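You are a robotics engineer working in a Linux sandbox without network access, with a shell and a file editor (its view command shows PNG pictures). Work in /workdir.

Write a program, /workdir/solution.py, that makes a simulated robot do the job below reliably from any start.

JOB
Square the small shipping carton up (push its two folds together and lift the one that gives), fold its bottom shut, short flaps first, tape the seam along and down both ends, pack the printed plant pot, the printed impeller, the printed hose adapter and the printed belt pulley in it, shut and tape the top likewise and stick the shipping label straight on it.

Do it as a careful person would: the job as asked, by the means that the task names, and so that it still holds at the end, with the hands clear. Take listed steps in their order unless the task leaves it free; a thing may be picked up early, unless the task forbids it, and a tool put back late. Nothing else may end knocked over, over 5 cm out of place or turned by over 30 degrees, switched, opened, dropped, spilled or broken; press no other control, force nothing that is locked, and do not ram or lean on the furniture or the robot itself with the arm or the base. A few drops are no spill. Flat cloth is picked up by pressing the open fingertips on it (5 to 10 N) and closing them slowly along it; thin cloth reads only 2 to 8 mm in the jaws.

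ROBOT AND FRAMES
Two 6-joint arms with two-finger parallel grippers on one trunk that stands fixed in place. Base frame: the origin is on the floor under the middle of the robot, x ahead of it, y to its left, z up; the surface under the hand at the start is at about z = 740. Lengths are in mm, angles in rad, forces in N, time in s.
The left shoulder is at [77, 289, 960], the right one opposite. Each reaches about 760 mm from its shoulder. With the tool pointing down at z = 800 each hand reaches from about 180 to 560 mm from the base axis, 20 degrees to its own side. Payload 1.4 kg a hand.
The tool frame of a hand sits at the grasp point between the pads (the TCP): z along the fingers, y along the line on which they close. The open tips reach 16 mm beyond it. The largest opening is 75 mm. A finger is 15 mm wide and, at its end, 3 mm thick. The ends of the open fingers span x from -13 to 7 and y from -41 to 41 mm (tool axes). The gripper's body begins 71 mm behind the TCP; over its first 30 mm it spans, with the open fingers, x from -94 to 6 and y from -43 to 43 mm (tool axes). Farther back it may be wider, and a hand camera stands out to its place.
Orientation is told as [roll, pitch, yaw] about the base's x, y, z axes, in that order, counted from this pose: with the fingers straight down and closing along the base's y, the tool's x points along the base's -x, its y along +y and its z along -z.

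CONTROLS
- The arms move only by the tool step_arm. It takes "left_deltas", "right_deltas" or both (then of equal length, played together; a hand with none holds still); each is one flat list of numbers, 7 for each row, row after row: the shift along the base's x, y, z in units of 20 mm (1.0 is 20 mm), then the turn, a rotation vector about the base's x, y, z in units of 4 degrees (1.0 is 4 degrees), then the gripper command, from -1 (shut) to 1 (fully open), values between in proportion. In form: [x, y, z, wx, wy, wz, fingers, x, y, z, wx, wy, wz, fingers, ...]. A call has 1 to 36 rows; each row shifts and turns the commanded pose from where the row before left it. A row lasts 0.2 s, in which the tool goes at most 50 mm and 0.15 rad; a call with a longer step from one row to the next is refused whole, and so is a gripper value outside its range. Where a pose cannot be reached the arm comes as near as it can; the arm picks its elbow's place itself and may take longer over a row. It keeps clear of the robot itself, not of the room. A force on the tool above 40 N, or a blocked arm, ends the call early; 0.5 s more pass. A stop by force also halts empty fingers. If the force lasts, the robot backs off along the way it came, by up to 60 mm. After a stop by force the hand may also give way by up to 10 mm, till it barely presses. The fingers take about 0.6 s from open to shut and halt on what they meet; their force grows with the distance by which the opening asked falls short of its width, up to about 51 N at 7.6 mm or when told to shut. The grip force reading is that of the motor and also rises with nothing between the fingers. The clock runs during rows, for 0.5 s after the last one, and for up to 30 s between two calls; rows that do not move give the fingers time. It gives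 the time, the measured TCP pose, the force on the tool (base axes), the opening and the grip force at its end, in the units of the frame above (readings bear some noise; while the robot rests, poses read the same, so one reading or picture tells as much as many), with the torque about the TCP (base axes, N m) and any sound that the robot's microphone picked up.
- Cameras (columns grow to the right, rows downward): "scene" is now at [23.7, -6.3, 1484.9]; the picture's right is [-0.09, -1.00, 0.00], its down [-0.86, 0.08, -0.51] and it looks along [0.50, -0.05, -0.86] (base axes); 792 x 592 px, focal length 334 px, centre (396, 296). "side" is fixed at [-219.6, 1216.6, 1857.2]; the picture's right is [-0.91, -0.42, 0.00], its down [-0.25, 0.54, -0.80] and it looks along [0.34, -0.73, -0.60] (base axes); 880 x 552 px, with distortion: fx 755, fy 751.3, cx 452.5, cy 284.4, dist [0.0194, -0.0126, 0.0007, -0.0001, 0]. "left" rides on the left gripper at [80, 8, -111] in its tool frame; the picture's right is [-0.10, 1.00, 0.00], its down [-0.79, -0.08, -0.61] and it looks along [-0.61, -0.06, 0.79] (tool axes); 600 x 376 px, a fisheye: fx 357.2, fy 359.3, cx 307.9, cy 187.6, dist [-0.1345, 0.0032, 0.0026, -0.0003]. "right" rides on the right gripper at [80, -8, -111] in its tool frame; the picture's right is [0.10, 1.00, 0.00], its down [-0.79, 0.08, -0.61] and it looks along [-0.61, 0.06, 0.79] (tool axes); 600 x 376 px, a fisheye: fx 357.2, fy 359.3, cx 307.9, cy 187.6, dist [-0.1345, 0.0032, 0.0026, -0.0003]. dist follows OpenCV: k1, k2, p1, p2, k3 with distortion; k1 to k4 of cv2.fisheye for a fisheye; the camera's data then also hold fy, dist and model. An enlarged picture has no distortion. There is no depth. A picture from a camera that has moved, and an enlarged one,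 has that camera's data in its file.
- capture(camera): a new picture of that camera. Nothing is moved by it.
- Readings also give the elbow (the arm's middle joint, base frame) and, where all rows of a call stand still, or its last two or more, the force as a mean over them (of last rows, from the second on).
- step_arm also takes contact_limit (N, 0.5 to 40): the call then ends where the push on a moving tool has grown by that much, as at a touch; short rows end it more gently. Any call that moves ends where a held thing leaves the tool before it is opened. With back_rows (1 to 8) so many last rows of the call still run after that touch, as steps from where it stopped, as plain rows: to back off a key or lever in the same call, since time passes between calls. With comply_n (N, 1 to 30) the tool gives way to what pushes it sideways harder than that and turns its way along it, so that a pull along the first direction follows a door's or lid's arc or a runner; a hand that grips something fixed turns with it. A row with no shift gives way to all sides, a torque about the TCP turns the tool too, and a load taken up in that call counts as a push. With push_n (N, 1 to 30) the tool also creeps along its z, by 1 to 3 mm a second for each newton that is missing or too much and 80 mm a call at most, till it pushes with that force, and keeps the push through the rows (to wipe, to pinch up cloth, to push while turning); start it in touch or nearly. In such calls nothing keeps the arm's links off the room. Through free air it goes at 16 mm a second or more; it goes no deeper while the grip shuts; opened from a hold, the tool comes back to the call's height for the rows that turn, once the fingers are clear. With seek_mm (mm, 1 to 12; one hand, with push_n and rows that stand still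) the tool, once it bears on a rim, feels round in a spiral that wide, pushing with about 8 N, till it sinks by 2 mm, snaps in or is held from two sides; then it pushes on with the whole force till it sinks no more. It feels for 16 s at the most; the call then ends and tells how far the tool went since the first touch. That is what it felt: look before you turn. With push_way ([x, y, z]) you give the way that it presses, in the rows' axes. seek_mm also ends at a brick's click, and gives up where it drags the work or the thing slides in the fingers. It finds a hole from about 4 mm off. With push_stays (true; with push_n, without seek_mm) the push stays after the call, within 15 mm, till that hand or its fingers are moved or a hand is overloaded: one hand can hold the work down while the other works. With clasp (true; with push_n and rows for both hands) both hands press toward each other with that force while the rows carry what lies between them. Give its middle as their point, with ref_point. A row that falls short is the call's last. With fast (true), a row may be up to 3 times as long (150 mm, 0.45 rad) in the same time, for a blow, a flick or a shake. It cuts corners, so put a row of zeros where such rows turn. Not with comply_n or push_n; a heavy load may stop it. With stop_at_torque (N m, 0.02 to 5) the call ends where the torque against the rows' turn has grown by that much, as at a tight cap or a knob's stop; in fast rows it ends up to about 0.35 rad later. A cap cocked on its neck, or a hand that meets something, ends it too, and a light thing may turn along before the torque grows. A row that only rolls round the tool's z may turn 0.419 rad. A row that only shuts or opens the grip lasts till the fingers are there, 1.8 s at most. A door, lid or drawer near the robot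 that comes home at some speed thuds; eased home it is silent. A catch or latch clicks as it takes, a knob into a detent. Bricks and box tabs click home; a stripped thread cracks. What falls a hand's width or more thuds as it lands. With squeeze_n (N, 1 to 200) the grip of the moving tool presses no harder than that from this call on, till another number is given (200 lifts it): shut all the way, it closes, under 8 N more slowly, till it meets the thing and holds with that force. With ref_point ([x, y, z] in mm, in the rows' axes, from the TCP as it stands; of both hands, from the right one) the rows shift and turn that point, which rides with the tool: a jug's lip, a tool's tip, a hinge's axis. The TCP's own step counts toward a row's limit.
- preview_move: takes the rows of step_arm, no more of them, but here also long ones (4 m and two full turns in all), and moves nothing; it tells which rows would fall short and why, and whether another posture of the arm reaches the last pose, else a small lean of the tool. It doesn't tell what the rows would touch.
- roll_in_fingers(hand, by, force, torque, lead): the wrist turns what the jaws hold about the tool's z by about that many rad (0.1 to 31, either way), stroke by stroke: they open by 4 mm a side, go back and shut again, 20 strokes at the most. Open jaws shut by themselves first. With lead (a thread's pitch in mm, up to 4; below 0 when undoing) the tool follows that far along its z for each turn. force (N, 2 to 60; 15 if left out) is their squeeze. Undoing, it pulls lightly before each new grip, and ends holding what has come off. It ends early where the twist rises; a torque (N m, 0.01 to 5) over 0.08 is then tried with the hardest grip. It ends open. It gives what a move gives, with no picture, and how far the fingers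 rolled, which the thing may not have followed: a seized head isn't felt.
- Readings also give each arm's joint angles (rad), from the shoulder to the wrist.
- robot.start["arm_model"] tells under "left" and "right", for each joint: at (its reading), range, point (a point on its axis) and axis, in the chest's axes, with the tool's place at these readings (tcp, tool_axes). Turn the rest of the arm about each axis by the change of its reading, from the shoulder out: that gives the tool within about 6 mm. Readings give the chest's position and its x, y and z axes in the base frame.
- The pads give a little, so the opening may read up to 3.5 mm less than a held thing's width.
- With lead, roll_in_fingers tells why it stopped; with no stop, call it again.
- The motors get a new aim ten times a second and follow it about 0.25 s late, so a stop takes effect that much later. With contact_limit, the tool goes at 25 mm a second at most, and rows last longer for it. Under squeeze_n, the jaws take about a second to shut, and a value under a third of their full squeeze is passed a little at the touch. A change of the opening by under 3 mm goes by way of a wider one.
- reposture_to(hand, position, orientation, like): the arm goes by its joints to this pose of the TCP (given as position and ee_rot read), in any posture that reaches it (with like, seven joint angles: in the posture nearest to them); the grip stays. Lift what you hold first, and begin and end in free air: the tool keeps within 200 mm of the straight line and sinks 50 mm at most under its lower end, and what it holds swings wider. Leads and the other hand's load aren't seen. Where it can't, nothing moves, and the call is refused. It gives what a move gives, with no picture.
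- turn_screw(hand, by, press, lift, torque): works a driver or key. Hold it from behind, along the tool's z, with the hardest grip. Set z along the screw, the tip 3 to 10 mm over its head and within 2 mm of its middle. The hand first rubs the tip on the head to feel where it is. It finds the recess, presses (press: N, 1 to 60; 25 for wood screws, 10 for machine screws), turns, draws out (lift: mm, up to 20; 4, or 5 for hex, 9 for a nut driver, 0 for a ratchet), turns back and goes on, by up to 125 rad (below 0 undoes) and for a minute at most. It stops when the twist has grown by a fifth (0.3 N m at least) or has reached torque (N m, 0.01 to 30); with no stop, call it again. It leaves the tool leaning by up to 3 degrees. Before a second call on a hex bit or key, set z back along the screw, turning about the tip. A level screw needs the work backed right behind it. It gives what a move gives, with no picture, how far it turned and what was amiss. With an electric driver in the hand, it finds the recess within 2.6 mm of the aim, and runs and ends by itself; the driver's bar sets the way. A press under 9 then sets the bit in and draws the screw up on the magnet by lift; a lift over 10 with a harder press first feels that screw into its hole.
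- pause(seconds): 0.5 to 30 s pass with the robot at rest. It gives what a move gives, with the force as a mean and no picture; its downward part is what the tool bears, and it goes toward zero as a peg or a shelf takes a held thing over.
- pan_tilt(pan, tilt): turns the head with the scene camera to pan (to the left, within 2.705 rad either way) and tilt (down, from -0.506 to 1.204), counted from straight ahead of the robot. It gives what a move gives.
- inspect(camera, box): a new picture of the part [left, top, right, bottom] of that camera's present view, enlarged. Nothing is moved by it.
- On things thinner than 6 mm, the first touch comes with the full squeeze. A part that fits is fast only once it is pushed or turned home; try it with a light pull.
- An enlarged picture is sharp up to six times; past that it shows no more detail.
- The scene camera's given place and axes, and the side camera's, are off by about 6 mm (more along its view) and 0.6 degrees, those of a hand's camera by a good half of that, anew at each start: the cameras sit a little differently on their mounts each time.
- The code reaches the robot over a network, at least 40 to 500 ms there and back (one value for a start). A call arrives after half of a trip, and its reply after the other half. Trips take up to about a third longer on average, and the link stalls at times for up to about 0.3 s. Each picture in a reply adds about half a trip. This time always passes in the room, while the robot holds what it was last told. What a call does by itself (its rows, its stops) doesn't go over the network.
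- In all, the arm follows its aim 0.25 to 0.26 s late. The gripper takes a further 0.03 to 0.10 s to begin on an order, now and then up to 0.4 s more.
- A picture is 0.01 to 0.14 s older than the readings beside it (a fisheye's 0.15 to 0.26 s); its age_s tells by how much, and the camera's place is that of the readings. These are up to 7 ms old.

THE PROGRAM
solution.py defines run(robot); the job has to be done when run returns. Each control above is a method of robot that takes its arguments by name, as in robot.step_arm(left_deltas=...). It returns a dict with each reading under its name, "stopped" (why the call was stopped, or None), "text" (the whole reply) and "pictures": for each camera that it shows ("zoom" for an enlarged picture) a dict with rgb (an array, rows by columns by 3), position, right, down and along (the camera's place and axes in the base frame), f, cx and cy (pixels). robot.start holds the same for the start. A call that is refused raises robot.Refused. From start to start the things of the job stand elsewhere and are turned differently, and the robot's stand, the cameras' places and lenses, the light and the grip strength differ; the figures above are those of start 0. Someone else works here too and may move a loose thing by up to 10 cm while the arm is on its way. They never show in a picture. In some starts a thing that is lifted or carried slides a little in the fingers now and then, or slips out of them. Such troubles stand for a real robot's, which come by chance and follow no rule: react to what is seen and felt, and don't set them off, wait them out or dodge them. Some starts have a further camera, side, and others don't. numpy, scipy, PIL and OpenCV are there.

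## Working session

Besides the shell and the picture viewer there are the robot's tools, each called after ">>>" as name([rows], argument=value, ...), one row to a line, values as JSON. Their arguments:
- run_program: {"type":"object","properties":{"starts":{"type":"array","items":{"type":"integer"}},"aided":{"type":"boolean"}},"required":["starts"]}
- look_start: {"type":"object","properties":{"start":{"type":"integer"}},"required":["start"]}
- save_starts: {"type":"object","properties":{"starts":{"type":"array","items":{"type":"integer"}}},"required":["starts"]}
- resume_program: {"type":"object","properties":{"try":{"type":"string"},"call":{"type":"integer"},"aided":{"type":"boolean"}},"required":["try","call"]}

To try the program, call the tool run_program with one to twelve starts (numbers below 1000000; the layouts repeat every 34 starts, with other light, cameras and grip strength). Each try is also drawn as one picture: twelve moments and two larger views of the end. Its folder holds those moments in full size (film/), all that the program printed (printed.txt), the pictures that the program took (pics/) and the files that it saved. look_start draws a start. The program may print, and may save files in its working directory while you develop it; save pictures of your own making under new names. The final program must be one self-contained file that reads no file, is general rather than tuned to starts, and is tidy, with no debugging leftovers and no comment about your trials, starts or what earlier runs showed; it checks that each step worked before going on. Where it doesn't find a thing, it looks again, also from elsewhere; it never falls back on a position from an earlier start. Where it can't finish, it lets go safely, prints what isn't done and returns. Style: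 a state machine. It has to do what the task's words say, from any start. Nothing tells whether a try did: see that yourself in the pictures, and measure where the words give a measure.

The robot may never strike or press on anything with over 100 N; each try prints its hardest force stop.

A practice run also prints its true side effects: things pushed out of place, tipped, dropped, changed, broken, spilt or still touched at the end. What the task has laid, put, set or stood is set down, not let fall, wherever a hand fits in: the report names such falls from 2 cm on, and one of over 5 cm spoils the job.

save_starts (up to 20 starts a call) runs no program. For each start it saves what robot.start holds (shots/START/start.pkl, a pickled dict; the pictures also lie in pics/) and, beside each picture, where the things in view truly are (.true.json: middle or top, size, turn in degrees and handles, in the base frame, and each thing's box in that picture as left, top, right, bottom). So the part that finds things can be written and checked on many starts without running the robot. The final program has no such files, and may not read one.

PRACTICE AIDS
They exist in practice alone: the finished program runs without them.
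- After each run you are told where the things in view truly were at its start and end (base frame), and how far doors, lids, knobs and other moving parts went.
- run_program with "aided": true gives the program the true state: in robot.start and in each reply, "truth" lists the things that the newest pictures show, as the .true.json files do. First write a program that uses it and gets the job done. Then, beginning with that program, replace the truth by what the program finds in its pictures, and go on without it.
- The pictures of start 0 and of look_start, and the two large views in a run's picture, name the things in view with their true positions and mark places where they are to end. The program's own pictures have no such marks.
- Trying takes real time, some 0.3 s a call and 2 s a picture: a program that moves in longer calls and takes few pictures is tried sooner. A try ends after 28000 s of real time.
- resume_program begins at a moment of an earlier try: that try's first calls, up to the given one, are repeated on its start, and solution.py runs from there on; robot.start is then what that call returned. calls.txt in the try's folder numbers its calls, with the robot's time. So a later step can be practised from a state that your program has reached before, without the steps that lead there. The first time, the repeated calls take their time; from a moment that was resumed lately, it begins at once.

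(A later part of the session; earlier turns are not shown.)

```bash
cd /workdir && cat src/60_job.py
```

```text
# ---------------------------------------------------------------- the job

STEPS = ("square the carton up", "fold its bottom shut", "tape its bottom", "pack the parts", "fold its top shut", "tape its top",
         "put the tape gun back", "stick the label on")
MOST_VISITS = {"make_room": 8, "align": 10, "stand_up": 10, "turn_over": 10, "pack": 14, "recover": 16}          # 5 for any other state

CLASP = 5.5                             # the force with which the hands hold the carton between them
LEAST_LABEL = .05                       # fingers that read wider than this hold something

Carried = namedtuple("Carried", "hand part spot tilt")


def together(aims_of, values):
    """Lists of aims for both hands, one for each value."""
    return {hand: [aims_of(hand, value) for value in values] for hand in HANDS}


class Job:
    """The state machine. A state does one step and returns the name of the next one."""

    def __init__(self, robot):
        self.arms = Arms(robot)
        self.eyes = Eyes(robot, self.arms)
        self.scene = Scene()
        self.plan = self.gun_home = None
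        self.state = self.retry = "survey"
        self.visits = Counter()
        self.undone = list(STEPS)
        self.top = UPSIDE_DOWN          # the height of the face that is being shut
        self.hold = None                # how the left hand holds the long flaps down
        self.grip = None                # how the right hand holds the gun
        self.carried = None             # the part that a hand holds
        self.skew = None                # how the left hand holds the label
        self.fallen_in = None           # a part that left the hand over the carton
        self.packed = []

    def run(self):
        while self.state != "done":
            self.step()
        print("Not done: " + "; ".join(self.undone) if self.undone else "The job is done.")

    def step(self):
        """Runs one state. After trouble the job recovers and goes on at self.retry, by default that same state."""
        state = self.state
        self.visits[state, self.top] += 1
        if self.visits[state, self.top] > MOST_VISITS.get(state, 5):
            state = "give_up"
        if state != "recover":
            self.retry = state
        try:
            self.state = getattr(self, state)()
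        except Trouble as trouble:
            print(f"{state}: {trouble}")
            self.state = "recover"

    def finished(self, step):
        self.undone = [other for other in self.undone if other != step]

    # ------------------------------------------------------------ when something goes wrong

    def recover(self):
        self.let_go()
        for part in PARTS if self.plan else ():
            if part not in self.scene.parts and part not in self.packed:
                self.look_for_lost(part)
        return self.retry

    def give_up(self):
        """Leaves the hands free and the gun where it was found."""
        self.hold = None
        for tidy_up in (self.let_go, self.return_label, self.let_go) + (self.return_gun, self.let_go) * 2 * bool(self.gun_home):
            with suppress(Trouble):
                tidy_up()
        return "done"

    def return_label(self):
        if self.skew is not None:
            over = label_aim(Spot(*self.scene.feeder.at(20)[:2], self.scene.feeder.yaw), LABEL_HEIGHT + 20, self.skew, 35)
            self.travel(left=over.shifted(70 * Z))
            self.arms.move(8, left=over)
            self.skew = self.arms.burden["left"] = None

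    def let_go(self):
        """Draws the hands back, puts down what they still hold and brings them to rest."""
        arms = self.arms
        arms.pause(1.5)
        if self.grip and arms.width("right") < 10:
            self.grip = arms.burden["right"] = None
        if self.carried and arms.width(self.carried.hand) < 10:
            self.fallen_in = self.carried.part if self.over_carton(arms.pose(self.carried.hand).tip, 10) else None
            arms.burden[self.carried.hand] = self.carried = None
        if self.skew is not None and arms.width("left") < LEAST_LABEL:
            self.skew = arms.burden["left"] = None
        hands = ("right",) if self.hold else HANDS
        if self.hold:
            arms.move(8, left=self.hold)
        for hand in hands:
            with suppress(Trouble):
                self.draw_back(hand)
        for hand in sorted(hands, key=lambda hand: bool(arms.burden[hand])):
            with suppress(Trouble):
                self.rest(hand)
            arms.resync(hand)
        if self.grip:
            self.lay_gun(self.plan.parking)
        if self.carried:
            self.stand_part(self.carried.spot)
        self.rest(*hands)

    def draw_back(self, hand):
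        """Frees the fingers of a sheet that they pinch, or lifts the hand off the work and out of the carton."""
        arms, here = self.arms, self.arms.pose(hand)
        if norm(here.position - rest_aim(hand).position) < 40:
            return
        if not arms.burden[hand] and arms.opening[hand] == SHUT and LEAST_LABEL < arms.width(hand) < 6:
            arms.move(8, **{hand: here})
            arms.fingers(hand, 22)
            arms.move(15, **{hand: here.back(70)})
        else:
            rim = TABLE + self.scene.carton_size[1][2] if self.over_carton(here.tip, -5) else TABLE
            arms.move(12, **{hand: [here.back(10), here.back(10).shifted(max(45, rim + 35 - here.tip[2]) * Z)]})

    def look_for_lost(self, part):
        """A part that has left the hand is on the table, or in the carton if it was over that."""
        try:
            self.look_for_part(part)
        except Trouble:
            if part != self.fallen_in:
                raise
        if self.retry == "pack" and (part not in self.scene.parts or self.over_carton(self.scene.parts[part].origin, 20)):
            self.scene.parts.pop(part, None)
            self.packed.append(part)

    def over_carton(self, point, margin):
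        carton = self.scene.carton
        return carton is not None and (np.abs((point - carton.origin) @ carton.axes)[:2] < vec(END, FLANK) + margin).all()

    # ------------------------------------------------------------ moving and looking

    def travel(self, without=None, speed=36, **goals):
        if clearance(Sweep(goals.items()).spheres, self.scene.fixed_boxes()) < -6:
            raise Trouble("something stands where the hand is to go")
        table = [table_box(self.scene.bench)] if self.scene.bench else []
        self.arms.travel(self.scene.boxes(without) + table, speed, **goals)

    def rest(self, *hands):
        self.travel(**{hand: rest_aim(hand) for hand in hands})

    def search(self, what, finder):
        """Looks for a thing from straight ahead, then with the head turned, then from the resting hands."""
        found = finder(self.eyes.overview())
        for pan in () if found else (-.45, .45, 0):
            view = self.eyes.view(self.eyes.picture(pan, 1.05))
            found = found or finder(view)
        for hand in HANDS:
            if not found and not self.arms.burden[hand] and self.arms.pose(hand).position[2] > 1150:
                found = finder(self.eyes.from_hand(hand))
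        if not found:
            raise Trouble(f"the {what} was not found")
        return found

    def look_for_gun(self):
        rough = self.search("tape gun", lambda view: find_gun(view, self.scene.bench))
        self.scene.gun = find_gun(self.eyes.close_up(rough.at(0, 0, 30), 260), self.scene.bench) or rough

    def without_gun(self, view):
        """Strikes the gun out of a view, since it has the colours of the carton and of a part."""
        view.hide([box.corners() for box in gun_boxes(self.scene.gun)] if self.scene.gun else [])
        return view

    def look_for_part(self, part, view=None):
        def finder(view):
            return find_part(self.without_gun(view), part, self.scene.bench)

        self.scene.parts[part] = view and finder(view) or self.search(part.name, finder)

    def look_for_label(self):
        bench = self.scene.bench
        label = find_label(self.eyes.close_up(bench.at(270, 150, 60), 330), bench) or self.search("label", lambda view: find_label(view, bench))
        self.scene.feeder = Spot(*label.at(-LABEL_AHEAD)[:2], label.yaw)
        return label

    def carton_view(self, height=80):
        """A close-up of the carton, with other things of its colours struck out."""
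        view = self.eyes.close_up(self.scene.carton.at(0, 0, height), 320)
        view.hide(board_pictures(self.scene.board, 16) if self.scene.board else [])
        return self.without_gun(view)

    def look_at_carton(self, shape, *extra, least=.75):
        """Updates the carton's spot and gives the shape's extra values."""
        view = self.carton_view()
        spot, values, quality = fit_carton(view, self.scene.carton, shape, extra)
        if quality < .88 or spot.off(self.scene.carton)[0] > 20:
            spot, values, quality = max((spot, values, quality), fit_carton(view, self.scene.carton, shape, extra, 100), key=lambda fit: fit[2])
        if quality < least:
            raise Trouble("the carton does not look as it should")
        self.scene.carton = spot
        return values

    # ------------------------------------------------------------ getting ready

    def survey(self):
        scene = self.scene
        self.travel(**{hand: rest_aim(hand).opened(SHUT) for hand in HANDS})
        view = self.eyes.calibrate()
        scene.bench = find_bench(view) or self.search("table", find_bench)
        scene.carton = find_flat(view, scene.bench) or self.search("carton", lambda other: find_flat(other, scene.bench))
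        self.look_for_gun()
        self.look_for_label()
        for part in PARTS:
            self.look_for_part(part, view)
        view.hide([scene.carton.put(corners(FLAT_LOW, FLAT_HIGH))])
        scene.board = find_board(view, scene.bench)
        self.plan = Plan(scene)
        return "make_room"

    def make_room(self):
        """Sets aside the parts that stand where the work is to be done."""
        for part in PARTS:
            self.set_aside(part)
        return "fetch_gun"

    def set_aside(self, part):
        """Moves a part to a better spot, if it needs one."""
        hand, spot = self.plan.better_spot(part)
        if spot:
            self.pick(hand, part, TILTS)
            self.stand_part(spot)
            self.rest(hand)

    def stand_part(self, spot):
        """Stands the part that is carried on the table."""
        hand, part, _, tilt = self.carried
        way, _, _ = best_grasp(hand, part, spot, (tilt,), self.scene.boxes())
        self.travel(**{hand: part_aim(part, spot, way, tilt, 60)})
        self.set_down(hand, part_aim(part, spot, way, tilt, 10))
        self.scene.parts[part] = spot
        self.arms.move(**{hand: part_aim(part, spot, way, tilt, 75)})

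    def reach_round(self, hand, aim_of, spot, refine, thing):
        """Brings the open fingers round a thing, by the hand's camera and by the feel of the table.

        aim_of(spot) is the grip on it. Gives that grip as it turned out, or None where the thing is not at the spot.
        """
        arms = self.arms
        self.travel(**{hand: aim_of(spot).shifted(66 * Z)})
        seen = refine(self.eyes.from_hand(hand), spot, None)
        if seen and 15 < seen.off(spot)[0] < 45:
            spot = seen
            self.travel(thing, **{hand: aim_of(spot).shifted(66 * Z)})
            seen = refine(self.eyes.from_hand(hand), spot, None)
        if not seen or seen.off(spot)[0] > 15:
            return None
        spot = Spot(*(spot.origin + .6 * (seen.origin - spot.origin - arms.beyond(hand, arms.aim[hand])))[:2], spot.yaw)
        height = 14
        for _ in range(2):              # a touch well above the table may be a finger that has landed on the thing
            grip = aim_of(spot)
            low = grip.shifted((TABLE + height + 12 - grip.tip[2]) * Z)
            arms.move(12, **{hand: [low.shifted(22 * Z), low]})
            height += 12 - arms.touch(height + 40, **{hand: (low, -Z)})[hand] - 7 * abs(grip.axes[2, 0])
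            arms.move(**{hand: grip.shifted((height + 5) * Z)})
            spot = seen = refine(self.eyes.from_hand(hand), seen, height)
            if not seen or norm(aim_of(seen).tip - grip.tip) > 25:
                arms.move(15, **{hand: low.shifted(50 * Z)})
                return None
            if height < 10:
                break
        grip = aim_of(seen).shifted((height + 3) * Z)
        arms.move(8, **{hand: grip})
        arms.settle(hand)
        return grip

    def pick(self, hand, part, tilts):
        """Picks a part up, with the tool leaning by one of the tilts."""
        arms, scene, spot = self.arms, self.scene, self.scene.parts[part]
        way, tilt, _ = best_grasp(hand, part, spot, tilts, scene.boxes(part))
        try:
            grip = self.reach_round(hand, lambda at: part_aim(part, at, way, tilt, opening=WIDE), spot,
                                    lambda view, at, height: refine_part(view, part, at, height), part)
        finally:
            del scene.parts[part]
        if not grip:
            raise Trouble(f"the {part.name} was not under the hand")
        self.carried, arms.burden[hand] = Carried(hand, part, spot, tilt), part_burden(part, tilt)
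        arms.fingers(hand, SHUT, 22)
        arms.move(15, **{hand: grip.shifted(70 * Z).opened(SHUT)})
        self.check_carried()

    def check_carried(self):
        if self.arms.width(self.carried.hand) < 10:
            raise Trouble(f"the {self.carried.part.name} is not in the hand")

    def set_down(self, hand, aim):
        """Lowers a part from just above till it stands, and lets go."""
        arms = self.arms
        arms.move(12, **{hand: aim.shifted(8 * Z)})
        depth = arms.touch(**{hand: (aim, -Z)})[hand]
        arms.move(**{hand: aim.shifted((1 - depth) * Z)})
        self.check_carried()
        self.carried = arms.burden[hand] = None
        arms.fingers(hand, min(WIDE, arms.width(hand) + 12))

    def fetch_gun(self):
        """Lays the gun down near by, turned so that it can be taken up the way in which it works."""
        self.look_for_gun()
        self.carry_gun(self.plan.parking)
        return "align"

    def carry_gun(self, spot):
        self.take_gun(best_gun_grip([self.scene.gun, spot], self.scene.boxes("gun")))
        self.lay_gun(spot)
        self.rest("right")

    def take_up_gun(self):
        """Takes the gun the way in which it works, after laying it afresh where it has strayed too far for that."""
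        self.look_for_gun()
        found, planned = (gun_sweep(spot, [REVERSED_GRIP]).cost(self.scene.boxes("gun")) for spot in (self.scene.gun, self.plan.parking))
        if found > planned + 600:
            self.carry_gun(self.plan.parking)
            self.look_for_gun()
        self.take_gun(REVERSED_GRIP)

    def take_gun(self, grip):
        arms, scene = self.arms, self.scene
< truncated lines 325-660 >
...    """Presses the long flaps down again after the hands have had to let go of them."""
        far, = self.look_at_carton(lambda angle: standing_shape(self.top, (90, 90, 70, angle)), 60)
        distance, angle = self.scene.carton.off(self.plan.taping)
        if far < 28 and angle < 25:
            return "fold_long_flaps"
        if angle > 10 or distance > 45:
            self.slide(self.plan.taping, slide_aim, self.top, standing_shape(self.top))
            return "refold_long_flaps"
        self.scene.carton_size = (vec(-END, -FLANK, 0), vec(END, FLANK, self.top + 60))
        self.travel(right=near_flap_aim(self.scene.carton, self.top, 20, 40))
        self.arms.move(8, 4, right=[near_flap_aim(self.scene.carton, self.top, angle, 0, angle / 18) for angle in range(20, 91, 10)])
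        return self.hold_long_flaps(min(far, 70) - 8)

    def look_at_shut_carton(self):
        self.look_at_carton(lambda: standing_shape(self.top))
        return self.scene.carton

    def tape(self):
        """Rolls the tape up the right end, along the seam and down the left end. If it snaps on the way, a second strip follows."""
        arms, top = self.arms, self.top
        carton = self.look_at_shut_carton()
        t, hold = carton.along, self.hold
        self.take_up_gun()
        grip, aside = self.grip, 0

        def roller(along, up, pitch, force=0 * Z):
            return roller_aim(carton, grip, along, top + up, pitch, force, aside)

        def roller_error():
            return arms.beyond("right", arms.aim["right"], arms.aim["right"].loads[0][1])

        def correct(shift):
            nonlocal grip
            grip = grip._replace(position=grip.position + shift @ arms.aim["right"].axes @ grip.axes.T)

        def sighted(along):
            return refine_grip(self.eyes.close_up(carton.at(along, 0, top + 60), 220), arms.pose("right"), grip)

        def press(stage, force, pull=0, slant=0, **left):
            """Rolls on to a stage, and takes the place where the roller bears as its true one, but for what the left hand yields."""
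            for _ in range(2):
                arms.move(6, 4, right=roller(*stage, force + pull), **left)
                error = (roller_error() - bool(left) * (arms.pose("left").tip - held)) @ unit(force)
                correct(error * (unit(force) + slant))
                if abs(error) < 6:
                    break
            if abs(error) > 14:
                raise Trouble("the roller did not bear on the carton")

        self.travel(speed=26, right=roller(-165, -8, -15))
        arms.pause(.5)
        grip, held = sighted(-175), arms.pose("left").tip
        sight = carton.at(-165, 0, top) - self.eyes.camera.position         # the roller's place along this line is left for the wall to tell
        arms.move(10, right=[roller(-160, -50, -15), roller(-140, -56, -15)])
        arms.sounds.clear()
        press((-125, -56, -15), 8.5 * t, slant=.5 * (sight / (sight @ t) - t), left=hold.pushing(-3.5 * t))
        press((-125, -21, -15), 8.5 * t, left=hold.pushing(-5 * t))
        arms.move(6, right=roller(-135, -21, -15), left=hold)
        arms.move(8, right=[roller(-135, 19, -15), roller(-109, 19, -15)])
        for _ in range(2):
            if roller_error() @ t < -9:         # the roller hangs low and has met the corner
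                correct(13 * Z)
                arms.move(6, right=roller(-109, 19, -15))
        for along in (-109, -41):
            press((along, 12, -15), -12 * Z)
        if not arms.heard("rip"):
            raise Trouble("no tape came off the roll")
        self.hold, self.retry = None, "refold_long_flaps"
        arms.move(10, left=[hold.free(), hold.free().shifted(68 * Z + 40 * t)])
        self.rest("left")
        carton = self.look_at_shut_carton()
        t, pitch = carton.along, 48 + top / 10
        for stages in ([(25, 12, 5)], [(60, 12, 28), (86, 12, 48)]):            # the roller trails and strays under its load
            for stage in stages:
                press(stage, -12 * Z)
            short = carton.at(105, 3) - roller_place(arms.pose("right"), sighted(stage[0] + 20))
            aside += np.clip(short @ carton.across, -14, 14)
        arms.move(6, right=roller(86 + np.clip(short @ t, 10, 40), 12, 48, -12 * Z))
        aside /= 2
        arms.move(8, right=[roller(105, 12, 48), roller(107, 28, 50), roller(138, 24, 55), roller(140, -10, pitch)])
        steadying = [steady_aim(carton, top + 3, skew) for skew in (53, 47, 41, 35, 29)]
        steady = next((aim for aim in steadying if arms.room_for("left", aim) > 15), steadying[-1])
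        self.travel(left=steady.shifted(9 * Z).back(30))
        steady = steady.shifted(-arms.touch(left=(steady, -Z))["left"] * Z).pushing(-15 * Z)
        arms.move(8, left=[steady.eased(.4), steady], right=[roller(129, -10, pitch, -2 * t), roller(125, -10, pitch, -3.5 * t)])
        for stage in ((125, -10, pitch), (125, -55, pitch - 5)):
            press(stage, -7.5 * t, -2 * Z)
        self.retry = "check_tape"
        arms.move(6, right=roller(141, -47, pitch - 5))
        arms.move(12, left=[steady.free(), steady.shifted(12 * Z).back(40)])
        self.rest("left")
        arms.move(10, right=[roller(150, -20, 50), roller(160, 60, 35)])
        self.lay_gun(self.plan.parking)
        self.rest("right")
        return "check_tape"

    def check_tape(self):
        self.retry = "refold_long_flaps"
        carton = self.look_at_shut_carton()
        view = self.carton_view()
        if taped_share(view, carton, (-102, self.top - 3), (102, self.top - 3)) < .93:
            raise Trouble("the tape does not cover the seam")
        if taped_share(view, carton, (END - 2, self.top - 14), (END - 2, self.top - 34)) < .7:
            raise Trouble("the tape does not go down the end")
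        self.finished("tape its bottom" if self.top == UPSIDE_DOWN else "tape its top")
        return "turn_over" if self.top == UPSIDE_DOWN else "return_gun"

    def turn_over(self):
        """Brings the carton round to where both hands can take it, and turns it by quarters till it is open at the top."""
        scene, goal = self.scene, self.plan.square_on
        scene.carton, name = find_posture(self.carton_view(), scene.carton, 168, 168)
        low, high, quarter = POSTURES[name]
        scene.carton_size, shape = (low, high), [corners(low, high)]
        self.look_at_carton(lambda: shape)
        if name == "open":
            self.top = UPRIGHT
            return "spread_long_flaps"
        if scene.carton.off(goal)[0] > 40 or scene.carton.off(goal)[1] > 12:
            self.slide(goal, slide_aim, high[2], shape)
        else:
            self.carry_carton(quarter, shape)
            self.unclasp()
        return "turn_over"

    # ------------------------------------------------------------ packing

    def spread(self, long, short):
        """Folds the long or the short top flaps outward, and draws the carton to its station by them.

        The short flaps stand at an angle to begin with.
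        """
        arms, goal, most = self.arms, self.plan.square_on, 33 if long else 36
        shape, near, far = self.look_at_open_carton(short)
        carton = self.scene.carton

        def spreading(hand, stage):
            return spread_aim(hand, carton, long, *stage)

        def pressing(angle):
            return angle, 0, (1.5 if long else 1) * (.8 + angle / 12)

        self.travel(**{hand: spreading(hand, (0, 18, 0, 120)) for hand in HANDS})
        self.check_carton(shape)
        arms.move(12, **together(spreading, [(0, 18)]))
        arms.move(8, **together(spreading, [pressing(angle) for angle in (0, 12, 24, most)]))
        self.look_at_carton(lambda angle: standing_shape(UPRIGHT, (short, short, angle, angle) if long else (angle, angle, near, far)), -25)
        seen, start = self.scene.carton, carton
        carton = Spot(*(vec(start) + vec(goal) - vec(seen)))
        arms.move(6, 3, **together(lambda hand, share: spread_aim(hand, start.towards(carton, share), long, *pressing(most)), (.3, .6, 1)))
        self.scene.carton = goal
        arms.pause(2.5)
        arms.move(12, **together(spreading, [(20,), (5,), (0, 10, 0, 120)]))
        self.scene.carton_size = (vec(-END - 20, -FLANK - 12, 0), vec(END + 20, FLANK + 12, UPRIGHT + FLAP))
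        self.rest(*HANDS)

    def spread_long_flaps(self):
        """Long flaps that lean inward would catch the short ones."""
        self.spread(True, -SPREAD if self.packed else 0)
        return "pack" if self.packed else "spread_short_flaps"

    def spread_short_flaps(self):
        """This lets the hands in."""
        self.spread(False, 0)
        return "pack"

    def pack(self):
        """Stands the next part on the carton's floor."""
        arms, part = self.arms, next((part for part in PARTS if part not in self.packed), None)
        if not part:
            self.finished("pack the parts")
            return "crease_short_flaps"
        hand, slot = part.hand, SLOTS[part]
        shape, near, far = self.face_open_carton(-SPREAD, part)
        carton = self.scene.carton
        if best_grasp(hand, part, self.scene.parts[part], (slot.tilt,), self.scene.boxes(part))[2] > 500:
            self.set_aside(part)
        self.pick(hand, part, (slot.tilt,))
        middle = FLAP * (sin(near) - sin(far)) / 2
        way_in = [slot_aim(part, carton, slot.entry, middle, height) for height in (200, 120, 75)]
        self.travel(speed=28, **{hand: way_in[0]})
        arms.settle(hand)
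        self.check_carton(shape)
        self.check_carried()
        arms.move(12, **{hand: way_in[1:] + [slot_aim(part, carton, slot.entry, 0, slot.height + 8), slot_aim(part, carton, slot.along, slot.across, slot.height)]})
        self.set_down(hand, slot_aim(part, carton, slot.along, slot.across, 10))
        self.packed.append(part)
        clear = [slot_aim(part, carton, slot.along, .85 * slot.across, 42), slot_aim(part, carton, slot.entry, .3 * slot.across, 66)]
        arms.move(15, **{hand: clear + way_in[::-1]})
        self.rest(hand)
        return "pack"

    # ------------------------------------------------------------ finishing

    def return_gun(self):
        self.look_for_gun()
        distance, angle = self.scene.gun.off(self.gun_home or self.scene.gun)
        if distance < 22 and angle < 14:
            self.finished("put the tape gun back")
            return "fetch_label"
        self.carry_gun(self.gun_home)
        return "return_gun"

    def fetch_label(self):
        """Feels for the feeder's top, pinches the label's free end, but not the plate under it, and peels it off."""
        arms, label = self.arms, self.look_for_label()
        skew, tilt = best_label_grip(label, self.scene.boxes("feeder"))
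        over = feeder_aim(label, skew, tilt)
        self.travel(left=over.shifted(20 * Z))
        height, depth = LABEL_HEIGHT + 14 - arms.touch(50, left=(over, -Z))["left"], 11
        arms.move(12, left=[over, over.shifted(55 * label.along)])
        for _ in range(4):
            grip = label_aim(label, height, skew, tilt, depth)
            arms.move(10, left=grip.back(depth + 24).opened(36))
            arms.settle("left")
            arms.move(8, left=arms.aim["left"].shifted((depth + 24) * grip.axes[:, 2]))
            width = arms.fingers("left", SHUT)
            if LEAST_LABEL < width < 1.2:
                break
            arms.fingers("left", 36)
            arms.move(10, left=grip.back(depth + 24))
            depth += 7 if width < 1.2 else -8
        else:
            raise Trouble("the label was not gripped")
        arms.move(6, left=[grip.shifted(back * label.along + up * Z) for back, up in ((18, 8), (60, 32), (85, 85))])
        self.skew, self.retry, arms.burden["left"] = skew, "stick_label", label_burden(skew)
        arms.move(12, left=grip.shifted(85 * label.along + 130 * Z))
        return "stick_label"

    def stick_label(self):
        """Checks how the label hangs, lays it on the carton, and presses it on from its far end as the left hand lets go."""
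        if self.skew is None:
            return "fetch_label"
        arms, carton, skew = self.arms, self.look_at_shut_carton(), self.skew

        def holding(spot, height, back=0, tilt=35):
            return label_aim(Spot(*spot.at(back)[:2], spot.yaw), UPRIGHT + height, skew, tilt)

        shown = Spot(*self.eyes.camera.on_level(self.eyes.camera.pixels(carton.at(0, 0, UPRIGHT)), TABLE + UPRIGHT + 65)[:2], carton.yaw)
        self.travel(speed=22, left=holding(shown, 85, 0, 5))
        self.check_carton(standing_shape(UPRIGHT))
        seen = refine_label(self.eyes.close_up(carton.at(0, 0, UPRIGHT), 170), carton, shown, 86, 5)
        if not seen:
            raise Trouble("the label is not in the hand")
        goal = label_goal(carton)
        askew = wrap(seen.yaw - shown.yaw)
        held = Spot(*(goal.origin + shown.origin - seen.origin)[:2], goal.yaw).turned(np.clip(askew, -1.5, 1.5) - askew, goal.origin)
        arms.move(10, 4, left=[holding(held, 110, 0, 20), holding(held, 100)])
        arms.move(5, left=holding(held, 19))
        self.skew, arms.burden["left"], self.retry = None, None, "smooth_label"
        label = self.look_at_label() or goal
        with suppress(Trouble):
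            self.travel(right=smoothing_aim(label, -38, UPRIGHT + 40))
            self.smooth(label, -38, 8)
        arms.fingers("left", 8)
        arms.move(4, left=[holding(held, *stage) for stage in ((21, 12), (33, 22, 40), (48, 32, 45), (68, 42, 50), (103, 50, 55))])
        self.rest("left")
        arms.move(10, right=[arms.aim["right"].free(), arms.aim["right"].free().shifted(35 * Z)])
        return "smooth_label"

    def look_at_label(self):
        carton = self.scene.carton
        return refine_label(self.eyes.close_up(carton.at(0, 0, UPRIGHT), 170), carton, label_goal(carton))

    def smooth_label(self):
        arms = self.arms
        self.rest("right")
        self.look_at_carton(lambda: standing_shape(UPRIGHT), least=.6)
        label = self.look_at_label()
        if not label:
            raise Trouble("the label is not on the carton")
        self.travel(right=smoothing_aim(label, 0, UPRIGHT + 35))
        for along in (0, 38):
            arms.move(10, right=smoothing_aim(label, along, UPRIGHT + 30))
            self.smooth(label, along, 7)
            arms.move(10, right=[arms.aim["right"].free(), arms.aim["right"].free().shifted(35 * Z)])
        self.rest("right")
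        label = self.look_at_label()
        if not label:
            raise Trouble("the label did not stay on the carton")
        if label.off(self.scene.carton)[1] < 8:
            self.finished("stick the label on")
        return "done"

    def smooth(self, label, along, force):
        height = UPRIGHT + 4 - self.arms.touch(right=(smoothing_aim(label, along, UPRIGHT + 4), -Z))["right"]
        self.arms.move(8, right=smoothing_aim(label, along, height, force))


def run(robot):
    Job(robot).run()
```

```bash
cd /workdir && sed -n 323,662p src/60_job.py
```

```text
    def take_gun(self, grip):
        arms, scene = self.arms, self.scene
        aim = self.reach_round("right", lambda spot: gun_grip_aim(spot, grip, 0, 60), scene.gun, refine_gun, "gun")
        if not aim:
            raise Trouble("the tape gun was not under the hand")
        if not 17 < arms.fingers("right", SHUT) < 27:
            arms.fingers("right", 60)
            raise Trouble("the tape gun was not gripped")
        self.gun_home = self.gun_home or scene.gun
        self.grip, arms.burden["right"], scene.gun = grip, gun_burden(grip), None
        arms.move(10, right=aim.shifted(75 * Z).opened(SHUT))

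    def lay_gun(self, spot):
        arms = self.arms
        self.travel(speed=26, right=gun_grip_aim(spot, self.grip, 70))
        arms.move(12, right=gun_grip_aim(spot, self.grip, 15))
        arms.move(5, right=gun_grip_aim(spot, self.grip, 0))
        arms.burden["right"] = None
        arms.move(5, right=gun_grip_aim(spot, self.grip, -1))
        if arms.beyond("right", arms.aim["right"])[2] > 15:         # the gun has sagged in the fingers, and swings level in a light grip
            arms.fingers("right", SHUT, 10)
            arms.move(5, right=arms.aim["right"].pushing(-2 * Z))
            arms.move(5, right=arms.aim["right"].free())
        arms.fingers("right", 56)
        arms.move(18, right=gun_grip_aim(spot, self.grip, 80))
        self.grip, self.scene.gun = None, spot

    def look_for_flat(self):
        self.scene.carton = self.search("flat carton", lambda view: find_flat(view, self.scene.bench))
        self.scene.carton_size = (FLAT_LOW, FLAT_HIGH)
        return self.scene.carton

    def slide(self, goal, aim_of, height, shape):
        """Slides the carton over the table, under a fingertip of each hand."""
        arms, start = self.arms, self.scene.carton
        self.travel(**{hand: aim_of(hand, start, height + 35) for hand in HANDS})
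        self.check_carton(shape)
        depths = arms.touch(**{hand: (aim_of(hand, start, height + 2), -Z) for hand in HANDS})

        def dragging(hand, share):
            aim, ahead = (aim_of(hand, start.towards(goal, s), height + 2 - depths[hand]) for s in (share, share + .01))
            return aim.pushing(-5 * Z + (2.2 * unit(ahead.tip - aim.tip) if share else 0))

        arms.move(8, **together(dragging, np.linspace(0, 1, 2 + int(start.off(goal)[1] / 8))))
        self.scene.carton = goal
        arms.move(12, **together(lambda hand, lift: aim_of(hand, goal, height + lift), (4, 40)))
        self.rest(*HANDS)

    def align(self):
        """Slides the flat carton to where it can be squared."""
        flat, goal = self.look_for_flat(), self.plan.squaring
        distance, angle = flat.off(goal)
        if self.plan.squaring_cost(flat) < self.plan.squaring_cost(goal) + 100 * self.visits["align", self.top] or distance < 8 and angle < 3:
            return "square"
        self.slide(goal, drag_aim, 10, [corners(FLAT_LOW, FLAT_HIGH)])
        return "align"

    def check_carton(self, bodies):
        """Makes sure, with the hands already near, that the carton is still where it was seen."""
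        view, carton = self.carton_view(40), self.scene.carton
        here, _, quality = fit_carton(view, carton, lambda: bodies)
        if quality < .85:
            here = max((here, _, quality), fit_carton(view, carton, lambda: bodies, (), 100), key=lambda fit: fit[2])[0]
        distance, angle = here.off(carton)
        if distance > 16 or angle > 8:
            self.scene.carton = here
            raise Trouble("the carton has been moved")

    # ------------------------------------------------------------ squaring and turning the carton

    def pin(self, flat):
        """Wedges the left fingertips in between the near flaps, while the right ones keep the carton from sliding."""
        arms = self.arms
        depths = arms.touch(40, left=(pin_aim(flat, -108, 22), -Z), right=(hold_aim(flat, 30), -Z))
        upper, hold = 22 - depths["left"], hold_aim(flat, 30 - depths["right"]).pushing(-11 * Z)
        arms.move(10, right=hold)
        for below in (6, 8, 4.5, 9):
            arms.move(10, left=[pin_aim(flat, -112, upper + 14), pin_aim(flat, -148, upper + 10), pin_aim(flat, -148, upper - below + 1)])
            error = arms.beyond("left", pin_aim(flat, -148, upper - below))[2]
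            for deep in (-117, -109, -101)[:1 + self.visits["square", self.top]]:
                arms.move(4, left=pin_aim(flat, deep, upper - below - .5 * error))
                across = (arms.pose("left").tip - flat.origin) @ flat.across
                if across < deep - 4:
                    break
            arms.move(4, left=pin_aim(flat, across, upper - 8).pushing(3 * flat.across - 10 * Z))
            if 6.5 < TABLE + upper - arms.pose("left").tip[2] < 13:
                return pin_aim(flat, across, upper - 8)
            arms.move(10, left=pin_aim(flat, -148, upper + 10))
        raise Trouble("the fingertips did not get in between the flaps")

    def square(self):
        """Pins the lower wall by its flap, and feels for the fold that gives."""
        arms, flat, self.retry = self.arms, self.scene.carton, "align"
        self.travel(left=pin_aim(flat, -108, 45), right=hold_aim(flat, 45))
        self.check_carton([corners(FLAT_LOW, FLAT_HIGH)])
        pin = self.pin(flat).pushing(3 * flat.across - 15 * Z)
        arms.move(left=[pin] * 2, right=[hold_aim(flat, 45), fold_aim(flat, 0, 170, 40)])
        height = 9 - arms.touch(right=(fold_aim(flat, 0, 167, 6), -Z))["right"]
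        arms.move(8, right=fold_aim(flat, 0, 165, height))
        depth = arms.touch(right=(fold_aim(flat, 0, 156, height), flat.along))["right"]
        stages = [(angle, 152 - angle / 18) for angle in (0, 0, 5, 10, 20, 35, 50, 70, 90, 105, 120, 135, 137)]
        return self.raise_fold(pin, Spot(*flat.at(depth - 4)[:2], flat.yaw), height, stages, 8)

    def raise_fold(self, pin, flat, height, stages, seconds):
        """Pushes the end wall up, by (angle, radius), and holds it well past square, since it springs back."""
        arms, radius, self.retry = self.arms, stages[-1][1], "stand_up"

        def raising(hand, stage):
            angle = stage[0]
            way = np.interp(angle, (15, 50), (1, sin(angle))) * (flat.along - .38 * flat.across) + min(0, cos(angle)) * Z
            push = np.interp(angle, (10, 45, 120, 135), (7, 2.5, 2.5, 3.5)) * way
            return pin.pushing(-.8 * level(push)) if hand == "left" else fold_aim(flat, *stage, height).pushing(push)

        self.scene.carton_size = (vec(-END, -TUBE, 0), vec(END, TUBE, 2 * FLANK))
        arms.move(7, **together(raising, stages))
        arms.pause(seconds)
        arms.move(12, left=[pin] * 5, right=[fold_aim(flat, angle, radius + 5, height) for angle in (125, 110, 95, 80)] + [fold_aim(flat, 62, 177, height)])
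        arms.move(15, left=[pin.free().shifted(10 * Z), pin_aim(flat, -134, 48)], right=[fold_aim(flat, 55, 190)] * 2)
        self.rest(*HANDS)
        return "stand_up"

    def look_at_lying_carton(self):
        """Gives the angle at which its end walls stand."""
        view = self.carton_view()
        fits = [fit_carton(view, self.scene.carton, lambda angle: [lying_shape(angle)], [skew], 50) for skew in (10, 50, 90)]
        spot, (skew,), quality = max(fits, key=lambda fit: fit[2])
        if quality < .75:
            raise Trouble("the carton does not look as it should")
        self.scene.carton = spot
        return skew

    def square_again(self):
        """Pins the carton that stands open but leans, and pushes it past square once more."""
        arms, skew, self.retry = self.arms, self.look_at_lying_carton(), "stand_up"
        flat = self.scene.carton
        self.travel(left=pin_aim(flat, -130, 48), right=fold_aim(flat, skew - 20, 175))
        arms.move(12, left=pin_aim(flat, -112, 22), right=fold_aim(flat, skew - 15, 125))
        height = 8 - arms.touch(left=(pin_aim(flat, -112, 8), -Z))["left"]
        pin = pin_aim(flat, -112, height).pushing(3 * flat.across - 15 * Z)
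        return self.raise_fold(pin, flat, 3, [(angle, 125) for angle in (skew - 12, *steps(skew - 12, 138, 15))], min(10, 92 - skew))

    def clasp(self, quarter, share, shape, spots):
        """Presses both hands on the end walls, and gives the gap between where they bear and where the walls were seen."""
        arms, gap = self.arms, 0

        def beside(lift, *pressing):
            return {hand: clasp_aim(hand, spots[hand], quarter, share, lift - 20 * share, *pressing) for hand in HANDS}

        self.travel(**beside(25, 24))
        self.check_carton(shape)
        arms.move(15, **beside(0, 22))
        while gap > -25:
            arms.move(6, **beside(0, gap, CLASP))
            error = sum(arms.beyond(hand, arms.aim[hand]) @ spots[hand].along * SIDE[hand] for hand in HANDS) / 2
            gap += error
            if error > -3:
                return gap
        raise Trouble("the hands did not bear on the end walls")

    def carry_carton(self, quarter, shape, turned=0):
        """Takes the carton between both hands, swings its near side up unless it is turned already, and sets it down square on."""
        arms, goal = self.arms, self.plan.square_on
        starts = {hand: by_end_wall(hand, self.scene.carton) for hand in HANDS}
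        gap = self.clasp(quarter, turned, shape, starts)

        def carrying(hand, stage):
            share, lift = stage
            return clasp_aim(hand, starts[hand].towards(goal, min(1, 1.6 * share)), quarter, max(turned, share), -20 if turned else lift, gap, CLASP)

        self.scene.carton_size = (vec(-END, -TUBE, 0), vec(END, TUBE, 2 * TUBE))
        arms.move(9, 4, **together(carrying, [(0, 0), (0, 26)] + [(share, 32) for share in steps(0, 1, .17)]))
        arms.move(5, **together(carrying, [(1, -5)]))
        self.scene.carton = goal

    def unclasp(self):
        arms, along = self.arms, self.plan.square_on.along
        aims = {hand: aim.free().shifted(max(0, arms.beyond(hand, aim)[2] - 4) * Z) for hand, aim in arms.aim.items()}
        arms.move(10, **together(lambda hand, away: aims[hand].shifted(SIDE[hand] * away * along + away / 2 * Z), (0, 28)))
        self.rest(*HANDS)

    def look_at_tube(self):
        """Gives the angle between the walls of the carton that stands with both ends open."""
        return self.look_at_carton(lambda angle: [tube_shape(angle)], 90)[0]

    def true_up(self):
        """Shifts the hands that clasp the standing carton against each other, till its corners are square."""
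        for _ in range(3):
            error = 91 - self.look_at_tube()
            if abs(error) < 2.5:
                break
            self.arms.move(4, **{hand: self.arms.aim[hand].shifted(SIDE[hand] * END * sin(error) * self.plan.square_on.across) for hand in HANDS})

    def stand_up(self):
        """Stands the squared carton on one of its open ends."""
        self.scene.carton, posture = find_posture(self.carton_view(), self.scene.carton, 204, 204)
        if posture == "open":
            self.scene.carton_size = (vec(-END, -FLANK, 0), vec(END, FLANK, 2 * TUBE))
            skew = self.look_at_tube()
            if abs(skew - 90) < 7:
                self.finished("square the carton up")
                return "crease_short_flaps"
            self.carry_carton(STAND_UP, [tube_shape(skew)], 1)
        else:
            skew = self.look_at_lying_carton()
            if skew < 80:
                return "align" if skew < 15 else "square_again"
            self.carry_carton(STAND_UP, [lying_shape(skew)])
        with suppress(Trouble):
            self.true_up()
        self.unclasp()
        return "stand_up"

    def look_at_open_carton(self, short):
        """Gives the shape of the standing carton, whose short flaps are folded in by an angle, and its long flaps' angles."""
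        near, far = self.look_at_carton(lambda *long: standing_shape(self.top, (short, short, *long)), 0, 0)
        return standing_shape(self.top, (short, short, near, far)), near, far

    def face_open_carton(self, short, part=None):
        """As look_at_open_carton, but brings the carton back first if it has strayed from its station, or out of a part's reach."""
        seen = self.look_at_open_carton(short)
        start, goal = self.scene.carton, self.plan.square_on
        if start.off(goal)[0] < 42 and start.off(goal)[1] < 14 and (not part or Sweep(packing_poses(start, part)).reach > 3):
            return seen
        if self.top == UPRIGHT:
            self.spread(True, short)
        else:
            self.carry_carton(STAND_UP, seen[0], 1)
            self.unclasp()
        return self.look_at_open_carton(short)

    # ------------------------------------------------------------ shutting a face

    def crease_short_flaps(self):
        """Folds the short flaps half way, one at a time, while the other hand keeps the light carton from sliding."""
        arms, top = self.arms, self.top
        first = 0 if top == UPSIDE_DOWN else -15
        shape, _, _ = self.face_open_carton(first)
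        carton = self.scene.carton
        self.travel(**{hand: short_flap_aim(hand, carton, top, first, 35) for hand in HANDS})
        self.check_carton(shape)
        for hand, other in OTHER.items():
            arms.move(15, **{other: [brace_aim(other, carton, top, 22), brace_aim(other, carton, top)],
                             hand: [short_flap_aim(hand, carton, top, first, gap) for gap in (30, 15)]})
            for angles in (range(first, 46, 15), (60, 75, 90, 105)):
                arms.move(10, **{hand: [short_flap_aim(hand, carton, top, angle, 0, 1.5 + angle / 66) for angle in angles]})
                if norm(arms.beyond(hand, arms.aim[hand])) > 25:
                    self.retry = "spread_long_flaps" if top == UPRIGHT else self.retry
                    raise Trouble("a short flap did not give")
            arms.move(15, **{other: [brace_aim(other, carton, top, 22)] * 3,
                             hand: [short_flap_aim(hand, carton, top, *stage) for stage in ((70,), (35, 12), (0, 35))]})
        return "fold_short_flaps"

    def fold_short_flaps(self):
        """Folds both short flaps in, well past level, since they spring back."""
        arms, carton, top, last, self.retry = self.arms, self.scene.carton, self.top, 165, "crease_short_flaps"
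        arms.move(15, **together(lambda hand, angle: short_flap_aim(hand, carton, top, angle, 20), (0, 25)))
        arms.move(10, **together(lambda hand, angle: short_flap_aim(hand, carton, top, angle, 0, angle / 41), range(45, last + 1, 15)))
        if max(norm(arms.beyond(hand, arms.aim[hand])) for hand in HANDS) > 22:
            raise Trouble("the short flaps did not go down")
        arms.pause(8 if top == UPSIDE_DOWN else 15)
        arms.move(15, **together(lambda hand, angle: short_flap_aim(hand, carton, top, angle), range(last - 15, 59, -15)))
        arms.move(**{hand: short_flap_aim(hand, carton, top, 45, 50) for hand in HANDS})
        self.rest(*HANDS)
        return "fold_long_flaps"

    def draw_carton(self, start, goal, far):
        """Draws the open carton over the table by its far flap, which the left hand pinches."""
        self.arms.move(10, 3, left=[pinch_aim(start.towards(goal, share), self.top, far, 4, -1) for share in np.linspace(0, 1, 6)]
                       + [pinch_aim(goal, self.top, far)])
        self.scene.carton = goal

    def fold_long_flaps(self):
        """Draws the carton round by its far flap, folds both long flaps and leaves the left hand holding them down."""
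        arms, top, goal = self.arms, self.top, self.plan.taping
        shape, _, far = self.look_at_open_carton(90)
        start = self.scene.carton
        start = start.turned(max(0, SQUARE_ON + 2 - start.yaw), start.at(80, FLANK))
        self.travel(left=pinch_aim(start, top, far, opening=50).back(70))
        self.check_carton(shape)
        arms.move(15, left=pinch_aim(start, top, far))
        if not 1.2 < arms.fingers("left", SHUT) < 6:
            arms.fingers("left", 40)
            arms.move(15, left=arms.aim["left"].back(70))
            raise Trouble("the far flap was not gripped")
        self.draw_carton(start, goal, far)
        self.look_at_open_carton(90)
        carton = self.scene.carton
        pinch = pinch_aim(goal, top, far)

        def folding(hand, angle):
            push = near_flap_aim(carton, top, angle, 0, np.interp(angle, (0, 20, 40, 80, 90), (1.5, 5.5, 6.5, 7, 10)))
            force, at = push.loads[0]
            return push if hand == "right" else pinch.pushing(-(force @ carton.across) * carton.across, at).pushing(-5 * Z, carton.at(30))

        self.travel(right=near_flap_aim(carton, top, 0, 40))
        self.fold_near_flap(folding, carton, far)
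        most = next((angle for angle in (76, 70, 64) if Sweep([("left", pinch_aim(carton, top, angle))]).cost([]) < 150), 58)
        self.retry = "refold_long_flaps"
        arms.move(8, 4, left=[pinch_aim(carton, top, angle, 0, 5) for angle in steps(0, most, 13)])
        arms.pause(4)
        free = most - 31
        arms.move(8, 4, left=[pinch_aim(carton, top, most - 16, 0, 3), pinch_aim(carton, top, free)])
        arms.fingers("left", 22)
        arms.move(15, left=pinch_aim(carton, top, free).back(75))
        return self.hold_long_flaps(free - 8)

    def fold_near_flap(self, folding, carton, far):
        """Where a short flap that has risen again is in the near flap's way, the carton goes back to have that folded."""
        arms = self.arms
        for angles in (range(0, 51, 10), range(60, 91, 10)):
            arms.move(8, 4, **together(folding, angles))
            if norm(arms.beyond("right", arms.aim["right"])) > 21:
                self.retry = "crease_short_flaps"
                arms.move(12, left=pinch_aim(carton, self.top, far), right=arms.pose("right").back(50))
                self.rest("right")
                self.draw_carton(carton, self.plan.square_on.turned(5, self.plan.square_on.origin), far)
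                raise Trouble("the near flap did not go down")

    def hold_long_flaps(self, far):
        """Presses the far flap down from an angle; the left fingers then span the seam, and relieve the right hand."""
        arms, carton, top = self.arms, self.scene.carton, self.top
        self.scene.carton_size = (vec(-END, -FLANK, 0), vec(END, FLANK, top + 60))
        over = straddle_aim(carton, top, far, 8)
        self.travel(left=over.shifted(45 * Z))
        arms.move(12, left=over)
        arms.move(6, left=[straddle_aim(carton, top, angle, 0, np.interp(angle, (far, 90), (1, 7))) for angle in steps(far, 90, 9)])
        off = near_flap_aim(carton, top, 90)
        arms.move(8, left=straddle_aim(carton, top).pushing(-20 * Z), right=off.shifted(4 * Z))
        if not -16 < arms.beyond("left", arms.aim["left"])[2] < 14:
            raise Trouble("the long flaps did not go down")
        arms.move(right=off.shifted(12 * Z).back(60))
        self.scene.carton_size, self.hold = (vec(-END, -FLANK, 0), vec(END, FLANK, top)), arms.aim["left"]
        self.rest("right")
        self.finished("fold its bottom shut" if top == UPSIDE_DOWN else "fold its top shut")
        return "tape"

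    def refold_long_flaps(self):
        """Presses the long flaps down again after the hands have had to let go of them."""
        far, = self.look_at_carton(lambda angle: standing_shape(self.top, (90, 90, 70, angle)), 60)
        distance, angle = self.scene.carton.off(self.plan.taping)
```

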